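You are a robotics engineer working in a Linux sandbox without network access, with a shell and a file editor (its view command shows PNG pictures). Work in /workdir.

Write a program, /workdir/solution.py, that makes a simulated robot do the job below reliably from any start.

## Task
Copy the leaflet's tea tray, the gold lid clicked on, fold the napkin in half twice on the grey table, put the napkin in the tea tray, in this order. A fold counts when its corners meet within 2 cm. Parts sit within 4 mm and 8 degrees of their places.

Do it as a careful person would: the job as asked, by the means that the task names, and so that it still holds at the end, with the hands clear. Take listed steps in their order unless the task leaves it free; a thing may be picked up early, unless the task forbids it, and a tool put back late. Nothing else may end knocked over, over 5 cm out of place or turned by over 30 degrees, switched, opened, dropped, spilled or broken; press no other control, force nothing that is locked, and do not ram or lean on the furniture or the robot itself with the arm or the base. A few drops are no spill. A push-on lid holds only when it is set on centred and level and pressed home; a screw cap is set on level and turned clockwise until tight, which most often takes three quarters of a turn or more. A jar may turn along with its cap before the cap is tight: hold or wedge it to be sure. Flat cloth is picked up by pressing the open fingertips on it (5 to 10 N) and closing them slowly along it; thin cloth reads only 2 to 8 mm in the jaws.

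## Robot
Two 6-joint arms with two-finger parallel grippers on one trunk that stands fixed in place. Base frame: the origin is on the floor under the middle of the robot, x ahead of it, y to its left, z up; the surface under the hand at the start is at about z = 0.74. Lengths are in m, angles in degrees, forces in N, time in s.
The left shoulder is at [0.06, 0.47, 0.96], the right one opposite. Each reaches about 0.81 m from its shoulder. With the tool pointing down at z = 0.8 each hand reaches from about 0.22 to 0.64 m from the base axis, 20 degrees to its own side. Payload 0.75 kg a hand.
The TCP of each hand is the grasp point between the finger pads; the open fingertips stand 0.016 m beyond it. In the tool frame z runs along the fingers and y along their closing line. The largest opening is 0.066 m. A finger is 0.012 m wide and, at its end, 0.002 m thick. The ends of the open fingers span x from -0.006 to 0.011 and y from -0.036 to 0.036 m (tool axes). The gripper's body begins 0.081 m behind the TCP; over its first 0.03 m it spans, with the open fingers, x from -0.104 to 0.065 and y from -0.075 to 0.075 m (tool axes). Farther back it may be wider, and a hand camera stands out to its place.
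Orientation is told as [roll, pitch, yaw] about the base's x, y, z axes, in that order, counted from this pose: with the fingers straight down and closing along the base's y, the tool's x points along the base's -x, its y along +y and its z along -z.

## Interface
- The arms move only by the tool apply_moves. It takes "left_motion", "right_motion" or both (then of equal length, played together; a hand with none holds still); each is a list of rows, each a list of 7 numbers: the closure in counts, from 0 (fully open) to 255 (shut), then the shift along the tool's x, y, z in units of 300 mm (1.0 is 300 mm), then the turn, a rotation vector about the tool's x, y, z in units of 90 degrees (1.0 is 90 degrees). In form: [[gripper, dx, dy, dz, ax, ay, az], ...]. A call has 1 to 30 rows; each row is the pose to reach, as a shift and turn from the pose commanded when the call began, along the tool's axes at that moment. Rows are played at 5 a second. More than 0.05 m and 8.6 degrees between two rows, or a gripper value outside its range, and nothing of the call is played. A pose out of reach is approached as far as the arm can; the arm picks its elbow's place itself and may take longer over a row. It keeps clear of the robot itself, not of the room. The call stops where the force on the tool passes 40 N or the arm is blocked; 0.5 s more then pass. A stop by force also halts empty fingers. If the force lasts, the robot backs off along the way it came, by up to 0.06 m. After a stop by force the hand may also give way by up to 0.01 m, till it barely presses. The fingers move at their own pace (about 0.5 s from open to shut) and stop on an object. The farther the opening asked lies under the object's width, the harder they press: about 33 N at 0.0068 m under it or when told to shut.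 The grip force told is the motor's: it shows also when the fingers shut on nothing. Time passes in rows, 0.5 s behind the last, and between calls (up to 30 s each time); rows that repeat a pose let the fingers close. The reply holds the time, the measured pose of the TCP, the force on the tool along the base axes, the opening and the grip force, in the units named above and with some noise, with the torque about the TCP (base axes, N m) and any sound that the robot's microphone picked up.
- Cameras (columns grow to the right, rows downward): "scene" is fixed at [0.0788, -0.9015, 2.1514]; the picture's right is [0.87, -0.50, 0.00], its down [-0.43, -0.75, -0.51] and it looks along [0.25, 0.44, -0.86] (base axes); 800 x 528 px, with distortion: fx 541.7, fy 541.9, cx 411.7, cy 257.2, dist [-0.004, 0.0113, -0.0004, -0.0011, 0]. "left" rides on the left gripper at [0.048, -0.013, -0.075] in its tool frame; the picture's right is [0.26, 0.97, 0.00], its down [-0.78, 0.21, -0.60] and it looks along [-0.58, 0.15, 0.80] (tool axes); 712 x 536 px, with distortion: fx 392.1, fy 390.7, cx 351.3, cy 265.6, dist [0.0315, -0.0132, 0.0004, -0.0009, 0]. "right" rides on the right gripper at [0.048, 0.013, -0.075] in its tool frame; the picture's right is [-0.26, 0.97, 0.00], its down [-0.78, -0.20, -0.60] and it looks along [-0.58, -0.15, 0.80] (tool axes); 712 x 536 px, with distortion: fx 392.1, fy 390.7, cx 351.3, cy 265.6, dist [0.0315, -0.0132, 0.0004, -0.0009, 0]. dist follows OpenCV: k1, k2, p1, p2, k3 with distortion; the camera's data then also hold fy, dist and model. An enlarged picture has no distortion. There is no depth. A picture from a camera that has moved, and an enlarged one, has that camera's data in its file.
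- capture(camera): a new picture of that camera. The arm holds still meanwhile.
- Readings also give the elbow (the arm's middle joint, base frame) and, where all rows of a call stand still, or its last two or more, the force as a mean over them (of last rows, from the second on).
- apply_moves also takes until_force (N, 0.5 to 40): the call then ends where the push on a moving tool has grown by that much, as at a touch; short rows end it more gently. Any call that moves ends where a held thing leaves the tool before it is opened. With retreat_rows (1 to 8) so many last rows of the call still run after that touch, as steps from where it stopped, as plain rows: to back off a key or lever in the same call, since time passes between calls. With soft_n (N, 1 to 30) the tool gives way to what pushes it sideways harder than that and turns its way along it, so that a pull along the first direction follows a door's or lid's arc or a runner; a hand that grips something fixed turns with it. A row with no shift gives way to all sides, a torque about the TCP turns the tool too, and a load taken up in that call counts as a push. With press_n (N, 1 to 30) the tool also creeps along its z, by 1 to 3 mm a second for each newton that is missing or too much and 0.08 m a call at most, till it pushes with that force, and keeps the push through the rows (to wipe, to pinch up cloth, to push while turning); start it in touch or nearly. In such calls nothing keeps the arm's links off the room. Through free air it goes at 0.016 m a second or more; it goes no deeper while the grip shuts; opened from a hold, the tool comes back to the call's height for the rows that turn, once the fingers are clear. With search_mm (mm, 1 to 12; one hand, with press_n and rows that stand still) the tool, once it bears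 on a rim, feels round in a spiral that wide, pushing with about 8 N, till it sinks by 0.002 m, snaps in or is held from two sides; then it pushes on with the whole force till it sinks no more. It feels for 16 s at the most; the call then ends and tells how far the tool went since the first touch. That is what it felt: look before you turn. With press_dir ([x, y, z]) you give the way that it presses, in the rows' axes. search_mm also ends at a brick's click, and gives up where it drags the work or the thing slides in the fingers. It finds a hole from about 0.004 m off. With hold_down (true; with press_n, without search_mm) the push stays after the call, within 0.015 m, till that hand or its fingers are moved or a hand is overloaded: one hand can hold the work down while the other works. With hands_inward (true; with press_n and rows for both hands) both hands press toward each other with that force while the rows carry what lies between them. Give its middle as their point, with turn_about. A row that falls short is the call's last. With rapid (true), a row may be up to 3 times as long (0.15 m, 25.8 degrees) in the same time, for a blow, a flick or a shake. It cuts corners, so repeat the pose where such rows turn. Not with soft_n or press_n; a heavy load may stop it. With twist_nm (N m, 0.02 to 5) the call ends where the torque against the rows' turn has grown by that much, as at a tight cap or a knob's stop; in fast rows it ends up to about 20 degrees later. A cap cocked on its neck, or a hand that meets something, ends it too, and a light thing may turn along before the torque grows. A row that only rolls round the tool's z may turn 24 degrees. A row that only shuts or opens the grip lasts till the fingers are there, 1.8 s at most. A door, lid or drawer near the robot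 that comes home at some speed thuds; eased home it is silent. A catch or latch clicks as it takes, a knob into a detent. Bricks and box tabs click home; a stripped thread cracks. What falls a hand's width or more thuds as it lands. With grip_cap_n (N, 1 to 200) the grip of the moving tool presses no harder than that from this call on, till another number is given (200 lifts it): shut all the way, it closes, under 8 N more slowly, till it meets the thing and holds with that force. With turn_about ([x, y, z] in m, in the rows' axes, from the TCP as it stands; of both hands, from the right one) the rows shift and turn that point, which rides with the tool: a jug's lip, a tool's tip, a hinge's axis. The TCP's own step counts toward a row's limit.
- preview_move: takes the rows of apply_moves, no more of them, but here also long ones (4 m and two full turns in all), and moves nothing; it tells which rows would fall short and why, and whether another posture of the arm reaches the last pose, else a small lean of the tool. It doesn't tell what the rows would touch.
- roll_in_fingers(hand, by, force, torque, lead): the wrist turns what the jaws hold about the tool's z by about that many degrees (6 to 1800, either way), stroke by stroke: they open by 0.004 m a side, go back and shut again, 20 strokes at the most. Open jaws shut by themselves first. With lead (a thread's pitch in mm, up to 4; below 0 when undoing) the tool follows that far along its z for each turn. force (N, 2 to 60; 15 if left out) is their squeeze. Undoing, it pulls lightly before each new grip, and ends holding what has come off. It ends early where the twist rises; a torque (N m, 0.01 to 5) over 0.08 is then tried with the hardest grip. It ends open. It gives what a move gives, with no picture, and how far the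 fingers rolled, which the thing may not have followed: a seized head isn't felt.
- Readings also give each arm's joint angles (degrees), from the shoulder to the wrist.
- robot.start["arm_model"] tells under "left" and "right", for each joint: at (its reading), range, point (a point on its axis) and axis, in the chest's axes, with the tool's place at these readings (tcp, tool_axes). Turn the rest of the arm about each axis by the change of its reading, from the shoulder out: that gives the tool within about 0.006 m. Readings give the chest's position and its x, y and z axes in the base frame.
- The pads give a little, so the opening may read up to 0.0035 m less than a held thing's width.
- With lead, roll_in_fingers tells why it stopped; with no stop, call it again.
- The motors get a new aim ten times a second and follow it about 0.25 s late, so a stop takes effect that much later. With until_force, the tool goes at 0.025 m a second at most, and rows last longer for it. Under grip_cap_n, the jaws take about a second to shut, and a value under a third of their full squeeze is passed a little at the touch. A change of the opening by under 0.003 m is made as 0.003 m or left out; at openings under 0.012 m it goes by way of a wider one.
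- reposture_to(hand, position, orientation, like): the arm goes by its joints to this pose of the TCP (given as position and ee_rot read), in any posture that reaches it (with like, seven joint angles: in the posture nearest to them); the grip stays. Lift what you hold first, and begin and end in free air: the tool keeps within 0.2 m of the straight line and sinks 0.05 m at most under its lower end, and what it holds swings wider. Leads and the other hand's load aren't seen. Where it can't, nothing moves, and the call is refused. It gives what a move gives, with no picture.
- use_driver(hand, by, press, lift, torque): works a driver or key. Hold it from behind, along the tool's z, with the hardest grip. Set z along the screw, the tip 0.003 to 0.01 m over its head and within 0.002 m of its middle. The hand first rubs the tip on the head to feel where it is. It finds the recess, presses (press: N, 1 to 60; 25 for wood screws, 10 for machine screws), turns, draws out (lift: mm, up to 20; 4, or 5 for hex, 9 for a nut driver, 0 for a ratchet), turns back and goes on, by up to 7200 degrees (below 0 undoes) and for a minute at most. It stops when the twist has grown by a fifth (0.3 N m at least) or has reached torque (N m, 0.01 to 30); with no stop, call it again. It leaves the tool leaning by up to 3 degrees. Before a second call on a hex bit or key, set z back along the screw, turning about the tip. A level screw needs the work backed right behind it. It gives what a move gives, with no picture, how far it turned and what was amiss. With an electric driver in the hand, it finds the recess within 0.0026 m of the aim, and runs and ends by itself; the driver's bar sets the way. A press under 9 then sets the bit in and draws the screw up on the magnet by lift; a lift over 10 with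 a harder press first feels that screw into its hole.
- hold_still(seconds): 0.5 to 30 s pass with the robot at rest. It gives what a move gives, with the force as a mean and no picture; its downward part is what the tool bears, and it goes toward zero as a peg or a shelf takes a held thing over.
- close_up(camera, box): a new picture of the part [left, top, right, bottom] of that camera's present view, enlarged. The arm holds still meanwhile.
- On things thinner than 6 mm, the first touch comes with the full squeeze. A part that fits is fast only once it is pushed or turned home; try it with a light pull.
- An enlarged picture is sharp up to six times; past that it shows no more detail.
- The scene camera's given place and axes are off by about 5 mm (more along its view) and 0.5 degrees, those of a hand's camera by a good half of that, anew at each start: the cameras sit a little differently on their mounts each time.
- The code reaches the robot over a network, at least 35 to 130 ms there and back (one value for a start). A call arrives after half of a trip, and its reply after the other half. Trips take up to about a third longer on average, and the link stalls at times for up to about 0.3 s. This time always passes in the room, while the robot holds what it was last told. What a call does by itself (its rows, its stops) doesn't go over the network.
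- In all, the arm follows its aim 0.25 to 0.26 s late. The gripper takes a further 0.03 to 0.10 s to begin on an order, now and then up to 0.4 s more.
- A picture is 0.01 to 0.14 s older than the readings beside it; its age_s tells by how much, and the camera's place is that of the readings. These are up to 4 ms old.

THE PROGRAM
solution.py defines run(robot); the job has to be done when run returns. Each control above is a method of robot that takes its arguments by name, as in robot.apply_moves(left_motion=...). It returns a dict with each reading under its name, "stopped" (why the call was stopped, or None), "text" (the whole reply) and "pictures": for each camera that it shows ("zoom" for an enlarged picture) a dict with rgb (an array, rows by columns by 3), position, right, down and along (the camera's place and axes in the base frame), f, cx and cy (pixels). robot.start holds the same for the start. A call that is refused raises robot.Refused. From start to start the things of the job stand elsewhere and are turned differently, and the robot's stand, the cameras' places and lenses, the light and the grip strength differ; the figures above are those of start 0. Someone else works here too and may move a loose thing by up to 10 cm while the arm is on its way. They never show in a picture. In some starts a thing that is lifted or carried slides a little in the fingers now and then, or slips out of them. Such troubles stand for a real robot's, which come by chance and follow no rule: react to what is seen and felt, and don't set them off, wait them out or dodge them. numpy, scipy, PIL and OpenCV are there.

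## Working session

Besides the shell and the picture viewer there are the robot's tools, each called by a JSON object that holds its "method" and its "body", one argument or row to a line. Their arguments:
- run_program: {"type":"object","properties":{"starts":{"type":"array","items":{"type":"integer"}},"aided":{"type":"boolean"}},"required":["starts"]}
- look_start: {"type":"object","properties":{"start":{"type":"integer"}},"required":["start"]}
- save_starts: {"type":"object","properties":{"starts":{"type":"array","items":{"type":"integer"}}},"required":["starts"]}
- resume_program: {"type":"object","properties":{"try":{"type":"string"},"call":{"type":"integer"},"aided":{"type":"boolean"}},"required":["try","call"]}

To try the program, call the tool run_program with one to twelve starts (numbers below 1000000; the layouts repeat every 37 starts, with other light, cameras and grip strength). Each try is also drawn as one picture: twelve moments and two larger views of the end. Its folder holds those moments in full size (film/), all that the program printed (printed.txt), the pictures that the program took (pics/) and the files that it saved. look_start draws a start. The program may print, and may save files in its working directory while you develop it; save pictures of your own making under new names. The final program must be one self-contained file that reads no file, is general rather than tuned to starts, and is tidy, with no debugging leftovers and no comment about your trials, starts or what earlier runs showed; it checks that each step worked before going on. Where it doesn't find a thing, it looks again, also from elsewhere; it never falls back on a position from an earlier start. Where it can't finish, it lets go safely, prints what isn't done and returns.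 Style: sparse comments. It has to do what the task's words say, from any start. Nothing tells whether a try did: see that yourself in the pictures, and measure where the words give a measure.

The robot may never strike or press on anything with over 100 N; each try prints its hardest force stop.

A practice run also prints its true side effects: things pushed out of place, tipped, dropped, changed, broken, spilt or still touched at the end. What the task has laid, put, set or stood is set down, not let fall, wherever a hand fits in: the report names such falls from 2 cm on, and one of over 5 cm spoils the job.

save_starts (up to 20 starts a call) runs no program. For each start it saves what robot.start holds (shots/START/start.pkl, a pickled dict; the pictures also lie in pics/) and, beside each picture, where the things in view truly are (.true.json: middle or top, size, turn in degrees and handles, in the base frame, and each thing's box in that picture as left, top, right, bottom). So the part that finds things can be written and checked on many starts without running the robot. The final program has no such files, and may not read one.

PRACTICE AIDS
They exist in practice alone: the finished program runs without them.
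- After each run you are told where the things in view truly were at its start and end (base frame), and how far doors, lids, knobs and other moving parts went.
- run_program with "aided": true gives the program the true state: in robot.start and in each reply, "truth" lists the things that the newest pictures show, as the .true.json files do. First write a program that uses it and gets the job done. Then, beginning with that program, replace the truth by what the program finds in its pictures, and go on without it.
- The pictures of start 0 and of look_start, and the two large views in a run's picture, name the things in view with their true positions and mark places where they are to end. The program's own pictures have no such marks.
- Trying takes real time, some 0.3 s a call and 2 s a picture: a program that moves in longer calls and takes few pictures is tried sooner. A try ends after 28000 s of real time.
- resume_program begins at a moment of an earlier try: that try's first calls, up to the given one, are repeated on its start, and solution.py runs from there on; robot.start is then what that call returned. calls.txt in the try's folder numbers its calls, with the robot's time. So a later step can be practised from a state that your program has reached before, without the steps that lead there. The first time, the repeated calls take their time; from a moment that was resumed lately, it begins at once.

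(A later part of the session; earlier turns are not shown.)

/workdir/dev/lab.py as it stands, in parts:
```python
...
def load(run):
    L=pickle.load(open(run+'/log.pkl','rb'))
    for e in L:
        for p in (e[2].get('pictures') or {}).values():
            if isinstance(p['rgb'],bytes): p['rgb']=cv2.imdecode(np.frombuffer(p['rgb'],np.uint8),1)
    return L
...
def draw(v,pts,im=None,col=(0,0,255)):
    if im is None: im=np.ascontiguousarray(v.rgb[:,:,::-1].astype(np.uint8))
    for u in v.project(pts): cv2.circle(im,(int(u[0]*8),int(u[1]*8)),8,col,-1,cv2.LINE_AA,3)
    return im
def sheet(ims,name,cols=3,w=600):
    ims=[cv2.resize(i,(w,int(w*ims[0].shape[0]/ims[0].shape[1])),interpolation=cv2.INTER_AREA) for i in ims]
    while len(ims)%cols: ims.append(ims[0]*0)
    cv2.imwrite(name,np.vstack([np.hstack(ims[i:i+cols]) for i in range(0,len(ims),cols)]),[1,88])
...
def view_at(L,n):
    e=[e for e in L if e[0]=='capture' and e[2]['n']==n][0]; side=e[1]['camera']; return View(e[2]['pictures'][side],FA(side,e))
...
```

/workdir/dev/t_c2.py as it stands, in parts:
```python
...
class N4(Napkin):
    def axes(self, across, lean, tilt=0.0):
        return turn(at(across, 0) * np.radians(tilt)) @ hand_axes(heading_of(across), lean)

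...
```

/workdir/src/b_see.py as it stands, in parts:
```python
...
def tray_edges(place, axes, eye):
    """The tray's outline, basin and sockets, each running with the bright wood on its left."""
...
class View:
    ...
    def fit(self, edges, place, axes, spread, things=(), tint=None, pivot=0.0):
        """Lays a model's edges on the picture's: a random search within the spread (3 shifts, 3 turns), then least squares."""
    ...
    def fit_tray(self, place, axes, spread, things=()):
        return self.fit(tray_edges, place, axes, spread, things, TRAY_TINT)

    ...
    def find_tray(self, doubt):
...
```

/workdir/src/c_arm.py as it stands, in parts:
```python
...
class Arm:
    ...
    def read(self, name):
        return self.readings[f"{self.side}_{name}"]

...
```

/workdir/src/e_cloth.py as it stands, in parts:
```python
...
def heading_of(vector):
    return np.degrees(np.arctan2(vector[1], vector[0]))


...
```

View /workdir/dev/n106.jpg

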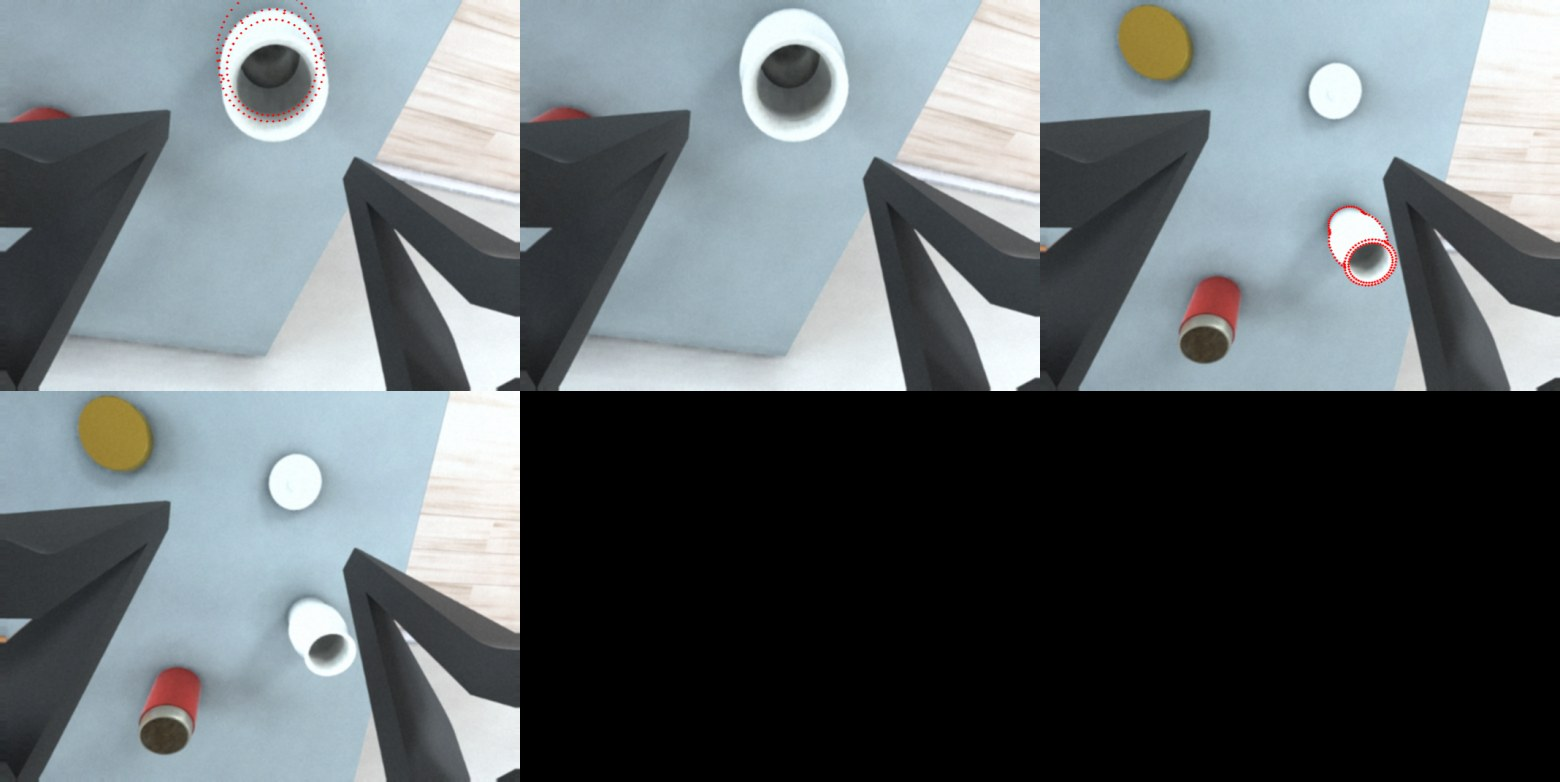

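```bash
cd /workdir && grep -n "pot lid" runs/051_start13/log.txt | head -20 | cut -c1-140; awk '/take pot lid right/{f=1} f' runs/051_start13/log.txt | head -24 | cut -c1-140; echo; grep -h "pot lid\|base fit\|over seat\|seated\|searched" runs/051_start{10,11,19,22}/log.txt | grep -A14 "take pot lid right" | grep -v gold | cut -c1-120
```

```text
112:[258 380]   take pot lid left lean 0 off [-0.7  1.1  1.4]
115:[268 394]     held pot lid share 0.91 n 35 moved [-0.5  2.  -1.1] tilt [-0.6 -0.2]
117:[277 409]   take pot lid right lean 0 off [-0.   1.1  1.6]
120:[286 422]     held pot lid share 0.92 n 31 moved [ 0.1 -0.6  0.3] tilt [-1.3  1.2]
122:[290 429]     held pot lid share 0.93 n 31 moved [ 0.2 -0.1 -0.4] tilt [-0.5  0.8]
125:[295 433]     held pot lid share 0.90 n 31 moved [-0. -0.  0.] tilt [-0.  -0.1]
128:[300 437]     held pot lid share 0.93 n 31 moved [-0.  0.  0.] tilt [0.3 0.1]
134:[308 460]     after pot lid share 0.11 n 64 off [ 4.7 -2.1  3.2] tilt [-0.7  0.5]
135:[308 460]     after pot lid share 0.25 n 58 off [ 8.8 -5.7  1.4] tilt [14.5 -1. ]
136:[314 467]   take pot lid right lean 0 off [ 0.9 -0.  -8.9]
139:[323 478]   take pot lid right lean 0 off [ 0.2 -0.3 -8.8]
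142:[333 490]   take pot lid right lean 0 off [ 0.1 -0.5 -7.8]
145:[343 501]   take pot lid right lean 0 off [ 0.  -0.5 -6.8]
148:[353 512]   take pot lid right lean 0 off [ 0.   0.  -5.9]
151:[364 525]   take pot lid right lean 0 off [ 0.1 -0.3 -5.4]
154:[376 538]   take pot lid right lean 0 off [-0.3 -0.1 -4.3]
[277 409]   take pot lid right lean 0 off [-0.   1.1  1.6]
[282 416]     before closing [-1.6 -1.2 -1.1] False
[283 417]     opening 0.0141 miss [2.1 0.9 1.5]
[286 422]     held pot lid share 0.92 n 31 moved [ 0.1 -0.6  0.3] tilt [-1.3  1.2]
[286 422]     tray fit 0.80 29 [-0.3  0.5 -0.6]
[290 429]     held pot lid share 0.93 n 31 moved [ 0.2 -0.1 -0.4] tilt [-0.5  0.8]
[290 429]     base fit 0.20 31 [-0.3 -1.   0. ]
[290 429]     over seat [-0.9 -0.5 26.2]
[295 433]     held pot lid share 0.90 n 31 moved [-0. -0.  0.] tilt [-0.  -0.1]
[295 433]     base fit 0.24 62 [-7.3 -1.6 -0. ]
[295 433]     over seat [ 0.   1.1 12.2]
[300 437]     held pot lid share 0.93 n 31 moved [-0.  0.  0.] tilt [0.3 0.1]
[300 437]     base fit 0.24 26 [-2.8  0.2 -0.1]
[300 437]     over seat [-0.9 -0.3 10.3]
[301 438]     seated [ 2.2 -0.7  5.4] F [-3.4, -1.7, 11.5]
[302 455]     searched [ 3.6 -0.8  5.3]
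[308 460]     base fit 0.00 0 [0. 0. 0.]
[308 460]     after pot lid share 0.11 n 64 off [ 4.7 -2.1  3.2] tilt [-0.7  0.5]
[308 460]     after pot lid share 0.25 n 58 off [ 8.8 -5.7  1.4] tilt [14.5 -1. ]
[314 467]   take pot lid right lean 0 off [ 0.9 -0.  -8.9]
[316 471]     before closing [ 0.1  0.2 -1.3] False
[317 472]     opening 0.0259 miss [0.4 0.4 1.4]
[323 478]   take pot lid right lean 0 off [ 0.2 -0.3 -8.8]
[326 482]     before closing [ 0.4 -0.  -0.4] False

[250 386]   take pot lid right lean 0 off [ 0.   0.3 -0.3]
[259 398]     held pot lid share 0.93 n 29 moved [ 0.6  0.2 -1. ] tilt [-1.4 -0. ]
[261 402]     held pot lid share 0.89 n 31 moved [ 0.1 -0.  -0.2] tilt [-0.4 -0.1]
[261 402]     base fit 0.99 47 [-0.6 -0.3  0.6]
[261 402]     over seat [ 1.   1.8 25.8]
[266 406]     held pot lid share 0.70 n 32 moved [-0.   0.   0.4] tilt [ 2.4 -1.1]
[266 406]     base fit 1.14 26 [-0.6 -0.2  0.2]
[266 406]     over seat [-1.3 -0.3 12.9]
[271 409]     held pot lid share 0.75 n 32 moved [-0.2  0.1  0.4] tilt [ 0.9 -0.6]
[271 409]     base fit 1.10 37 [-0.8 -0.2  0.5]
[271 409]     over seat [-0.1 -0.1 10.9]
[272 411]     seated [ 1.7 -2.  -0.1] F [1.2, 0.0, 10.2]
[277 416]     base fit 1.26 14 [-0.1 -0.2  0.1]
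[277 416]     after pot lid share 0.80 n 62 off [ 0.1  1.2 -0.5] tilt [ 0. -0.]
[307 465]     base fit 0.76 52 [-0.6  0.9 -0. ]
--
[277 428]   take pot lid right lean 0 off [0.4 0.5 0.6]
[287 444]     held pot lid share 0.89 n 36 moved [-0.3 -0.9 -0.3] tilt [-0.2  1.4]
[289 448]     held pot lid share 0.75 n 35 moved [-0.  -0.   0.1] tilt [1.1 0.1]
[289 448]     base fit 1.15 27 [-0.9  0.5  0.2]
[289 448]     over seat [-0.6 -0.1 23.2]
[294 452]     held pot lid share 0.78 n 33 moved [-0.   0.   0.3] tilt [ 1.9 -0.5]
[294 452]     base fit 1.26 18 [-0.8  0.6  0.1]
[294 452]     over seat [-2.1  0.3  9.7]
[299 456]     held pot lid share 0.72 n 34 moved [-0.   0.   0.1] tilt [ 0.1 -0.1]
[299 456]     base fit 1.25 23 [-0.8  0.5  0.2]
[299 456]     over seat [-0.9 -3.2 10.1]
[304 461]     seated [ 0.8 -0.7 -0.2] F [-1.9, -0.8, 13.4]
[309 465]     base fit 0.00 0 [0. 0. 0.]
[309 465]     after pot lid share 0.77 n 60 off [-2.  -1.8 -0.7] tilt [ 0.5 -0.3]
[342 518]     base fit 0.82 38 [-0.9  1.3 -0.1]
--
[250 388]   take pot lid right lean 0 off [-0.5  0.1  0.1]
[257 399]     held pot lid share 0.93 n 30 moved [ 0.6 -0.3  0.8] tilt [-1.9  0.8]
[259 403]     held pot lid share 0.83 n 31 moved [ 0.  -0.  -0.1] tilt [0.  0.2]
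[259 403]     base fit 0.95 38 [-0.7 -0.6  0.5]
[259 403]     over seat [-0.1  1.8 25.4]
[264 407]     held pot lid share 0.87 n 31 moved [ 0. -0. -0.] tilt [-0.   0.5]
[264 407]     base fit 0.94 38 [-1.2 -0.3  0.3]
[264 407]     over seat [ 1.8 -1.1 12.9]
[268 410]     held pot lid share 0.65 n 31 moved [-0.  -0.   0.2] tilt [0.7 0. ]
[268 410]     base fit 1.21 24 [-1.2 -0.7 -0. ]
[268 410]     over seat [ 0.3 -0.   9.8]
[269 412]     seated [ 1.1 -0.7 -0.4] F [1.9, -0.7, 10.3]
[274 416]     base fit 1.25 15 [-0.4 -0.6  0.2]
[274 416]     after pot lid share 0.81 n 58 off [-1.3 -0.3 -0.2] tilt [0.7 0.2]
[301 464]     base fit 0.84 45 [-0.4  1.   0. ]
--
[279 420]   take pot lid right lean 0 off [0.1 0.6 0.8]
[287 432]     held pot lid share 0.88 n 35 moved [-0.3  0.1 -0. ] tilt [-1.1  0.3]
[289 436]     held pot lid share 0.78 n 35 moved [ 0. -0. -0.] tilt [ 0.1 -0. ]
[289 436]     base fit 1.06 29 [-1.1 -1.2 -0.2]
[289 436]     over seat [-0.   0.8 25.1]
[293 439]     held pot lid share 0.72 n 34 moved [-0.   0.1  0.3] tilt [ 1.7 -1. ]
[293 439]     base fit 1.25 20 [-1.5 -1.3 -0.3]
[293 439]     over seat [-0.4 -0.2 12.6]
[294 441]     seated [ 0.6 -1.1 -1.4] F [0.6, -0.7, 9.9]
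[299 446]     base fit 0.00 0 [0. 0. 0.]
[299 446]     after pot lid share 0.84 n 58 off [-0.6 -2.2 -1.8] tilt [0.3 0.2]
[331 498]     base fit 0.90 39 [-0.1 -0.4 -0. ]
[331 498]     over seat [-0.6 -0.5 30.1]
[336 502]     base fit 0.82 22 [-0.3 -0.5  0.3]
[336 502]     over seat [-0.1  0.3 16.2]
```

```bash
cd /workdir && grep -n "honey" runs/051_start13/log.txt | tail -5 | cut -c1-140; python dev/pk.py dev/n107.jpg 3 520 - 051_13:290,295,300,308 051_10:261,271
```

```text
77:[187 287]     held honey pot share 0.75 n 108 moved [-0.4  1.7 -1.3] tilt [ 0.8 -2.5]
78:[187 287]     held honey pot share 0.43 n 122 moved [-0.  -0.   0.1] tilt [-0.1  0.1]
81:[192 292]     held honey pot share 0.78 n 108 moved [-0.  0. -0.] tilt [-0.2 -0. ]
84:[197 295]     held honey pot share 0.75 n 108 moved [ 0. -0.  0.] tilt [ 0.2 -0.1]
89:[207 306]     after honey pot share 0.72 n 125 off [-0.1  0.3  1. ] tilt [0.2 0.3]
6
```

View /workdir/dev/n107.jpg

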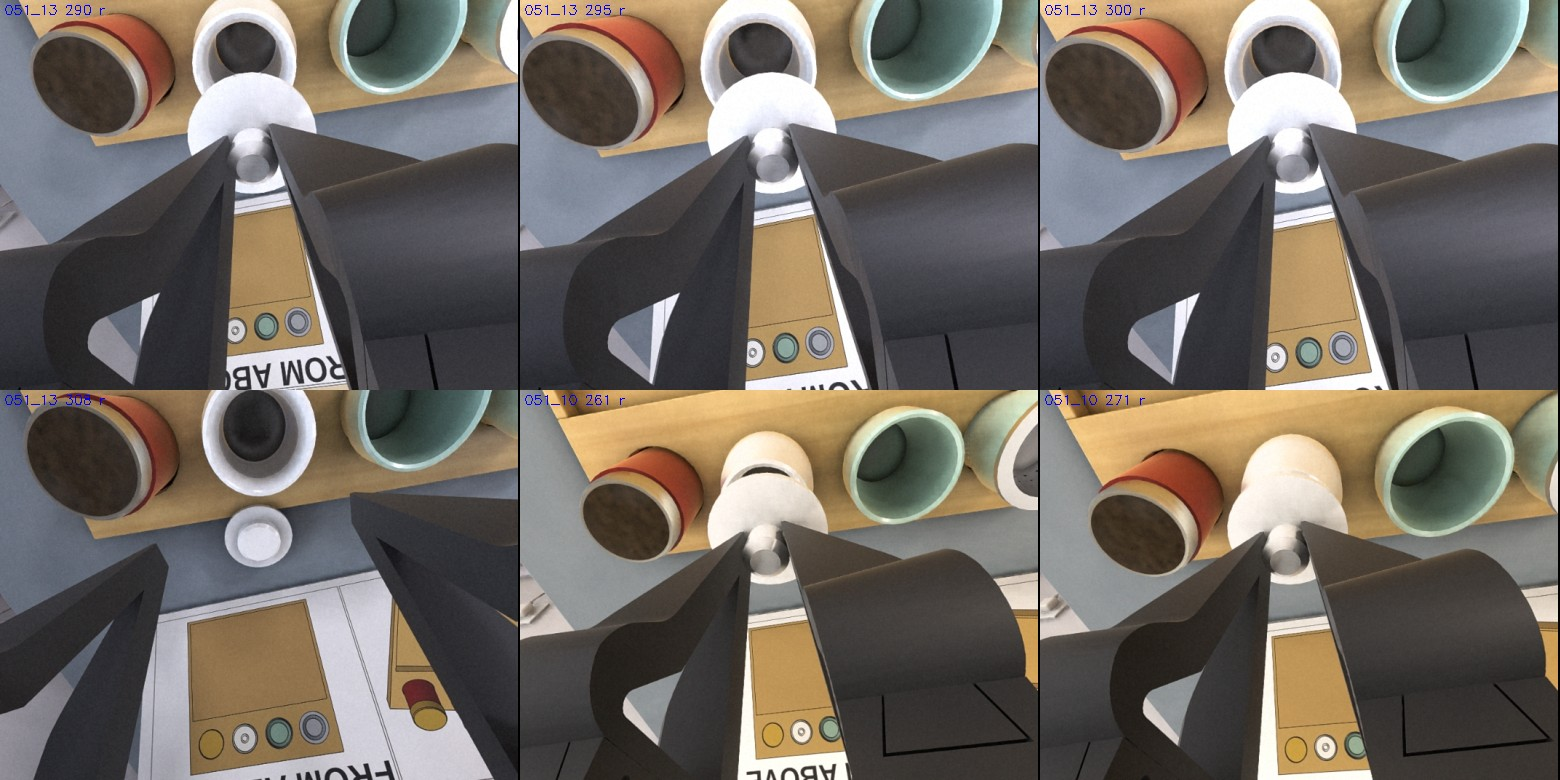

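```bash
cd /workdir && cat > dev/e44.py <<'E'
exec(open('/workdir/dev/lab.py').read())
L=load('runs/051_start13'); ims=[]
for n in (286,288):
    v=view_at(L,n); fit=v.find_tray(.02); print(n,fit.place,fit.share,fit.count,heading_of(fit.axes[:,0]))
    ims.append(draw(v,tray_edges(fit.place,fit.axes,v.eye)[0]))
    f=v.fit_tray(np.array([.44,-.385,.74]),np.eye(3),[.003,.003,.002,.008,.008,.01]); print(f.place,f.share,f.count)
    ims.append(draw(v,tray_edges(f.place,f.axes,v.eye)[0]))
sheet(ims,'dev/n108.jpg',2,600)
E
python dev/e44.py; grep -h "tray fit" runs/051_start*/log.txt | awk '{print $5,$6}' | sort -k2 -n | awk '{c[int($2/20)*20]++} END{for(k in c) print k,c[k]}' | sort -n | tr '\n' ';'
```

```text
20 47;40 67;60 71;80 16;100 29;120 27;140 8;160 15;180 2;220 10;240 5;260 9;Traceback (most recent call last):
  File "/workdir/dev/e44.py", line 4, in <module>
    v=view_at(L,n); fit=v.find_tray(.02); print(n,fit.place,fit.share,fit.count,heading_of(fit.axes[:,0]))
                                                  ^^^^^^^^^
AttributeError: 'NoneType' object has no attribute 'place'
```

View /workdir/dev/n108.jpg

```text
The path /workdir/dev/n108.jpg does not exist. Please provide a valid path.
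```

```bash
cd /workdir && sed -i 's/for n in (286,288)/for n in (288,)/' dev/e44.py && python dev/e44.py; sed -n 284,291p runs/051_start13/calls.txt
```

```text
288 [ 0.46 -0.39  0.74] 0.6263549025825427 215 -0.52194045504557
[ 0.44 -0.38  0.74] 0.6860301043530614 218
284 418.3 s apply_moves
285 422.5 s apply_moves
286 422.6 s capture
287 425.4 s apply_moves
288 425.5 s capture
289 428.7 s apply_moves
290 428.7 s capture
291 430.4 s apply_moves
```

View /workdir/dev/n108.jpg

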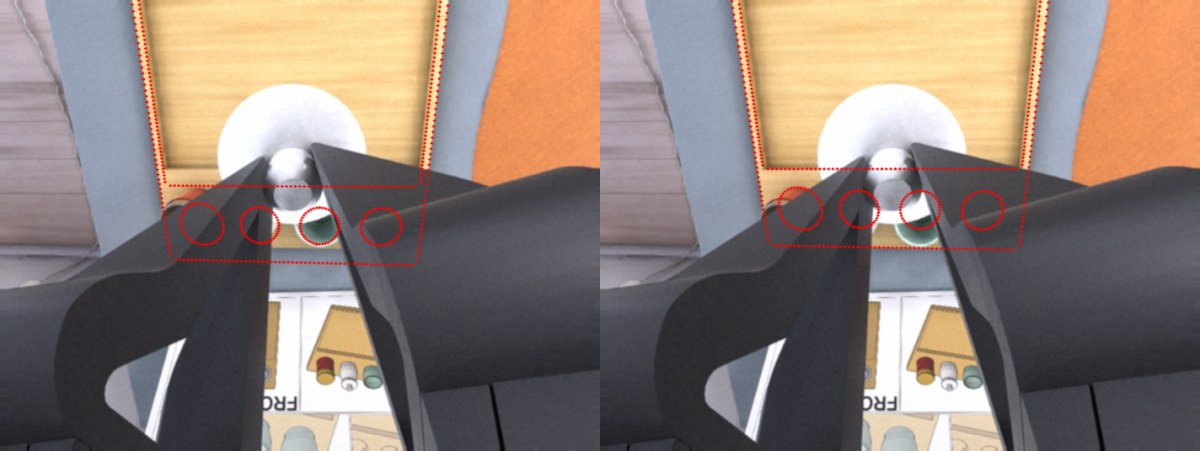

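```bash
cd /workdir && tail -14 runs/051_start22/log.txt | cut -c1-140; echo; grep -A12 "after gold" runs/051_start8/log.txt | cut -c1-140; grep -B12 -A8 "STOPPED" runs/051_start22/log.txt | head -70 | cut -c1-130
```

```text
[361 547]   edge left -1.4
[362 547]   edge right 13.4
[377 578]   corners left [[2.0, 0.0], [2.0, 0.0]] 337
[380 585]   corners right [[0.0, 0.0], [-2.0, 0.0]] 338
[383 591]   edge left -1.4
[384 591]   edge right 13.4
[399 622]   corners left [[2.0, 0.0], [0.0, 2.0]] 339
[402 630]   corners right [[0.0, 0.0], [0.0, -2.0]] 338
[405 636]   edge left -1.8
[406 636]   edge right 12.6
[421 666]   corners left [[2.0, 0.0], [2.0, 0.0]] 337
[424 674]   corners right [[-2.0, 0.0], [-2.0, -2.0]] 338
[427 680]   edge left -1.8
[428 680]   edge right 12.6

[314 475]     after gold lid share 0.69 n 65 off [-0.3  0.5  0.4] tilt [-0.4 -1.4]
[324 495]   corners left [[2.0, 0.0], [0.0, 2.0]] 337
[327 502]   corners right [[0.0, 0.0], [0.0, 0.0]] 338
[330 508]   edge left -2.2
[331 508]   edge right 9.0
[342 530]   corners left [[-2.0, 0.0], [0.0, 0.0]] 335
[345 538]   corners right [[0.0, 2.0], [0.0, 0.0]] 338
[348 544]   edge left -2.2
[349 544]   edge right 9.0
[360 566]   corners left [[0.0, 0.0], [-2.0, 0.0]] 337
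[363 574]   corners right [[-2.0, 2.0], [0.0, 0.0]] 338
[366 580]   edge left -3.4
[367 580]   edge right 8.6
[6 8]     tray fit 0.88 267 [1.4 1.9 0.1]
[8 12]     tray fit 0.86 226 [-1.   0.8  0.3]
[22 41] napkin [[312.0, -194.0], [636.0, -178.0], [630.0, 160.0], [276.0, 142.0]]
[24 46]   take cup left lean 0 off [-1.8 -1.1 -0. ]
[26 50]     before closing [-0.4  0.8 -1.2] False
[27 51]     opening 0.053 miss [ 0.7 -0.2  1.5]
[30 56]     held cup share 0.83 n 93 moved [-0.6  1.2  0.4] tilt [-0.2 -0.5]
[31 58]     set down [-0.6 -0.8 -1.3] F [-1.8, 0.7, 4.8]
[39 70]   take cup right lean 0 off [9.9 6.3 1.4]
[44 76]     before closing [ 0.3 -0.4  0.7] False
[45 78]     opening 0.0524 miss [-0.8  0.2 -4.7]
[47 82]    call 47 STOPPED stopped in row 7 (right hand): the held thing left the tool; the commanded pose is now the measured one
[54 90]   take cup right lean 0 off [-0.5 -0.1  0.7]
[57 95]     before closing [ 0.7 -0.4  0.1] False
[58 96]     opening 0.0524 miss [-1.2 -0.3 -4.3]
[61 102]     held cup share 0.78 n 101 moved [-0.9  0.  -1.7] tilt [ 0.2 -0.5]
[61 102]     tray fit 0.89 159 [-1.3 -0.5 -0.3]
[63 105]     held cup share 0.81 n 101 moved [-0.  -0.1  0.1] tilt [0.  0.3]
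[63 105]     tray fit 0.88 71 [-0.9  0.5 -1.6]
[63 105]     over seat [ 0.8 -2.4 31.1]
--
[149 233]     over seat [-0.5 -0.6 31.7]
[150 236]     seated [ 0.4 -0.2 -0.8] F [-1.0, 0.3, 6.5]
[155 241]     tray fit 0.91 39 [-0.5 -0.3 -0.1]
[155 241]     after strainer share 0.77 n 89 off [ 1.4  0.2 -0.2] tilt [-0.1 -0. ]
[157 244]   take honey pot left lean 0 off [-2.9 -1.  -1.1]
[162 252]     before closing [ 1.5 -1.4  1.7] False
[163 254]     opening 0.0507 miss [-2.3 -0.1 -2. ]
[166 258]     held honey pot share 0.77 n 96 moved [-0.3  0.8  0. ] tilt [ 0.  -0.7]
[167 260]     set down [-2.3 -1.9 -2.5] F [-0.8, 0.9, 6.9]
[175 273]   take honey pot right lean 0 off [-0.   0.6  0.2]
[179 279]     before closing [0.1 0.  0.6] False
[180 280]     opening 0.051 miss [-0.8 -0.8 -0.8]
[182 285]    call 182 STOPPED stopped in row 11 (right hand): the held thing left the tool; the commanded pose is now the measured
[189 293]   take honey pot right lean 0 off [-0.3  0.2  0.4]
[192 298]     before closing [-0.4 -0.4 -0.5] False
[193 300]     opening 0.0507 miss [-0.3  1.1  0.9]
[196 305]     held honey pot share 0.77 n 112 moved [-0.5 -0.7  0.1] tilt [0.2 0.2]
[196 305]     tray fit 0.71 51 [ 0.2  0.4 -0.6]
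[198 307]     held honey pot share 0.79 n 112 moved [-0.1  0.  -0. ] tilt [ 0.  -0.2]
[198 307]     tray fit 0.92 57 [ 0.1 -0.  -1.5]
[198 307]     over seat [-1.7  1.5 30.7]
```

View /workdir/runs/051_start22/film.png

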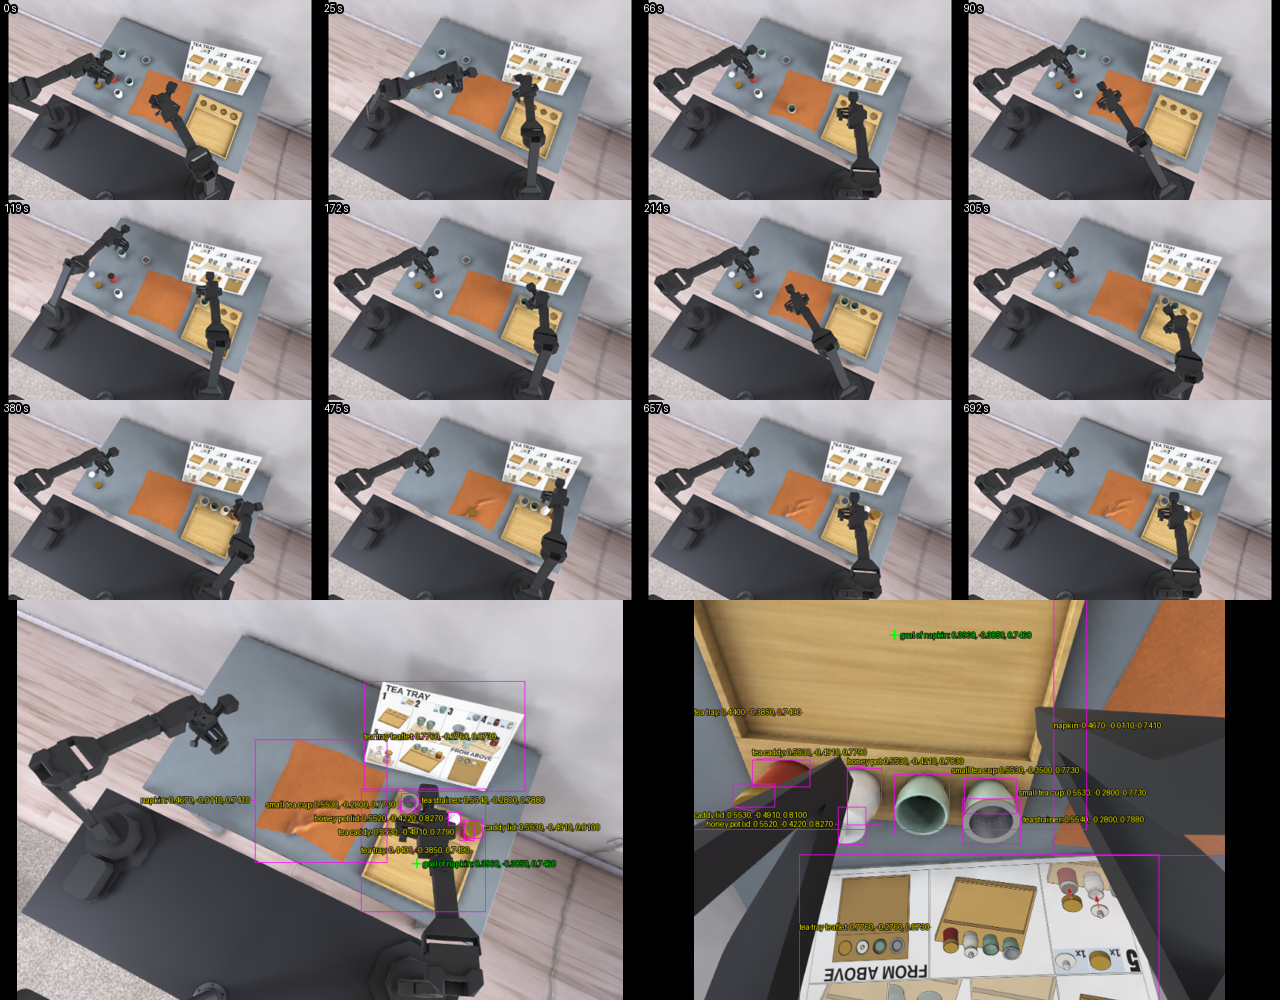

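```bash
cd /workdir; ls; wc -l src/*; cat dev/mk.sh; cat dev/util2.py; cat dev/t_all.py; cat dev/t_c.py
```

```text
dev
pics
runs
shots
solution.py
src
start0
  119 src/a_kin.py
  383 src/b_see.py
  249 src/c_arm.py
  536 src/d_job.py
  434 src/e_cloth.py
   29 src/f_run.py
 1750 total
#!/bin/bash
cd /workdir; (cat src/[a-e]_*.py; sed 's/^def run(robot)/def whole(robot)/' src/f_run.py; cat dev/rec.py dev/util2.py dev/$1.py) > solution.py; python -c "import ast;ast.parse(open('solution.py').read())"

def truth(robot,name): return [t for t in robot.truth if t['name']==name]
def zoom_at(robot,P,half):
    p=robot.start['pictures']['scene']; q=np.array([p['right'],p['down'],p['along']])@(np.array(P)-p['position'])
    c=q[:2]/q[2]*p['f']+[p['cx'],p['cy']]; h=max(half/q[2]*p['f'],44)
    c=np.clip(c,[1.5*h,h],[800-1.5*h,528-h])
    return robot.close_up(camera='scene',box=[int(c[0]-1.5*h),int(c[1]-h),int(c[0]+1.5*h),int(c[1]+h)])
LAYOUTS={0: [0.337, 0.706, 0.357, -0.218], 1: [0.383, 0.282, 0.285, -0.044], 2: [0.38, 0.452, 0.287, -0.018], 3: [0.279, 0.757, 0.284, -0.046], 4: [0.343, 0.239, 0.342, -0.083], 5: [0.309, 0.173, 0.34, -0.089], 6: [0.373, 0.188, 0.339, -0.097], 7: [0.354, 0.223, 0.284, -0.049], 8: [0.399, 0.237, 0.283, -0.051], 9: [0.244, 0.777, 0.283, -0.054], 10: [0.37, 0.194, 0.347, -0.059], 11: [0.317, 0.157, 0.268, -0.109], 12: [0.338, 0.34, 0.348, -0.044], 13: [0.395, 0.221, 0.348, -0.051], 14: [0.339, 0.701, 0.418, -0.235], 15: [0.345, 0.694, 0.267, -0.111], 16: [0.341, 0.7, 0.318, -0.153], 17: [0.318, 0.726, 0.333, -0.118], 18: [0.359, 0.214, 0.285, -0.041], 19: [0.46, 0.352, 0.339, -0.098], 20: [0.416, 0.328, 0.287, -0.024], 21: [0.352, 0.274, 0.346, -0.061], 22: [0.334, 0.252, 0.337, -0.104], 23: [0.359, 0.213, 0.344, -0.078], 24: [0.406, 0.316, 0.349, -0.041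], 25: [0.398, 0.306, 0.35, -0.033], 26: [0.377, 0.179, 0.333, -0.116], 27: [0.365, 0.204, 0.33, -0.127], 28: [0.372, 0.191, 0.267, -0.111], 29: [0.357, 0.217, 0.344, -0.072], 30: [0.334, 0.253, 0.339, -0.095], 31: [0.381, 0.17, 0.324, -0.141], 32: [0.392, 0.359, 0.347, -0.054], 33: [0.343, 0.694, 0.392, -0.244], 34: [0.359, 0.288, 0.287, -0.028], 35: [0.286, 0.752, 0.279, -0.074], 36: [0.364, 0.205, 0.274, -0.091]}
def which(robot): return min(LAYOUTS,key=lambda i:norm(np.array(robot.start['left_position'][:2]+robot.start['right_position'][:2])-LAYOUTS[i]))
SC12={12: (-0.3769, 1.0848), 49: (0.3934, -0.9767), 86: (-0.6427, 0.8131), 123: (0.0127, -1.225), 160: (-0.4568, 0.7088), 197: (0.0865, -1.0333), 234: (0.0844, -0.0973), 271: (0.0328, 0.0136), 308: (0.1175, -0.895), 345: (0.2874, -0.9891), 382: (0.1424, -0.6385), 419: (-0.1519, -0.9445)}
def variant(robot):
    if 'KK' in globals(): return KK
    p=robot.start['pictures'].get('scene',{'position':[0,0]})['position'][:2]; v=list(SC12.values())
    return min(range(len(v)),key=lambda i:norm(np.subtract(p,v[i])))
def spread(robot):
    k=own(robot); return None if k is None else int(1000*norm(k[:,None]-k).max())

def own(robot):
    t=truth(robot,'napkin'); return np.array(t[0]['own_corners']) if t and 'own_corners' in t[0] else None
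ROBOT=[None]
def GAPS(tag):
    robot=ROBOT[0]; t=truth(robot,'napkin') if robot.truth else None
    if t and 'own_corners' in t[0]:
        k=np.array(t[0]['own_corners'])*1000; LOG(tag,'GAPS',str([(k[j]-k[i]).round().astype(int).tolist() for i,j in((0,3),(1,2),(0,1),(3,2))]).replace(', ',','),'S',int(norm(k[:,None]-k).max()),'top',t[0].get('top_z'))
    else: LOG(tag)
def prepare(robot):
    b=Bench(robot); robot.bench=b; ROBOT[0]=robot; b.survey()
    b.park(b.right)
    b.travel(b.left,b.view_pose(b.left,at((.38,-.12),.74),.33,-10)); v=b.left.look(); f=v.fit_tray(b.tray.place,b.tray.axes,[.012,.012,.006,.02,.02,.03])
    if f.share>.48 and f.count>80: b.tray.seen(v,f); b.calibrate()
    LOG('left sees tray',round(f.share,2),f.count)
    return b
V=dict(li=.016,dl=.008,dr=.001,F=9,H=.033,lt=10,rt=10,stand=.016,gap=.038,wx=.086,push=.014); V['in']=.0075
def main(robot):
    ROBOT[0]=robot; whole(robot)
def main(robot):
    k=variant(robot)
    dl,ins,stand,wx,undo=[(2,8.5,16,86,0),(6,8.5,16,60,0),(10,8.5,16,86,0),(6,7,12,86,0),(2,7,12,60,1),(10,7,12,86,0),(6,8.5,12,60,1),(10,8.5,16,60,0),(6,7,16,86,0),(2,8.5,12,86,0),(10,7,16,60,0),(6,8.5,12,86,0)][k]
    V.update(dl=dl/1000,stand=stand/1000,wx=wx/1000,force_undo=undo); V['in']=ins/1000; LOG('VARIANT',(dl,ins,stand,wx,undo))
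    b=prepare(robot); N=Napkin(b)
    N.fold_once(); N.fold_again(); N.put_in_tray()
```

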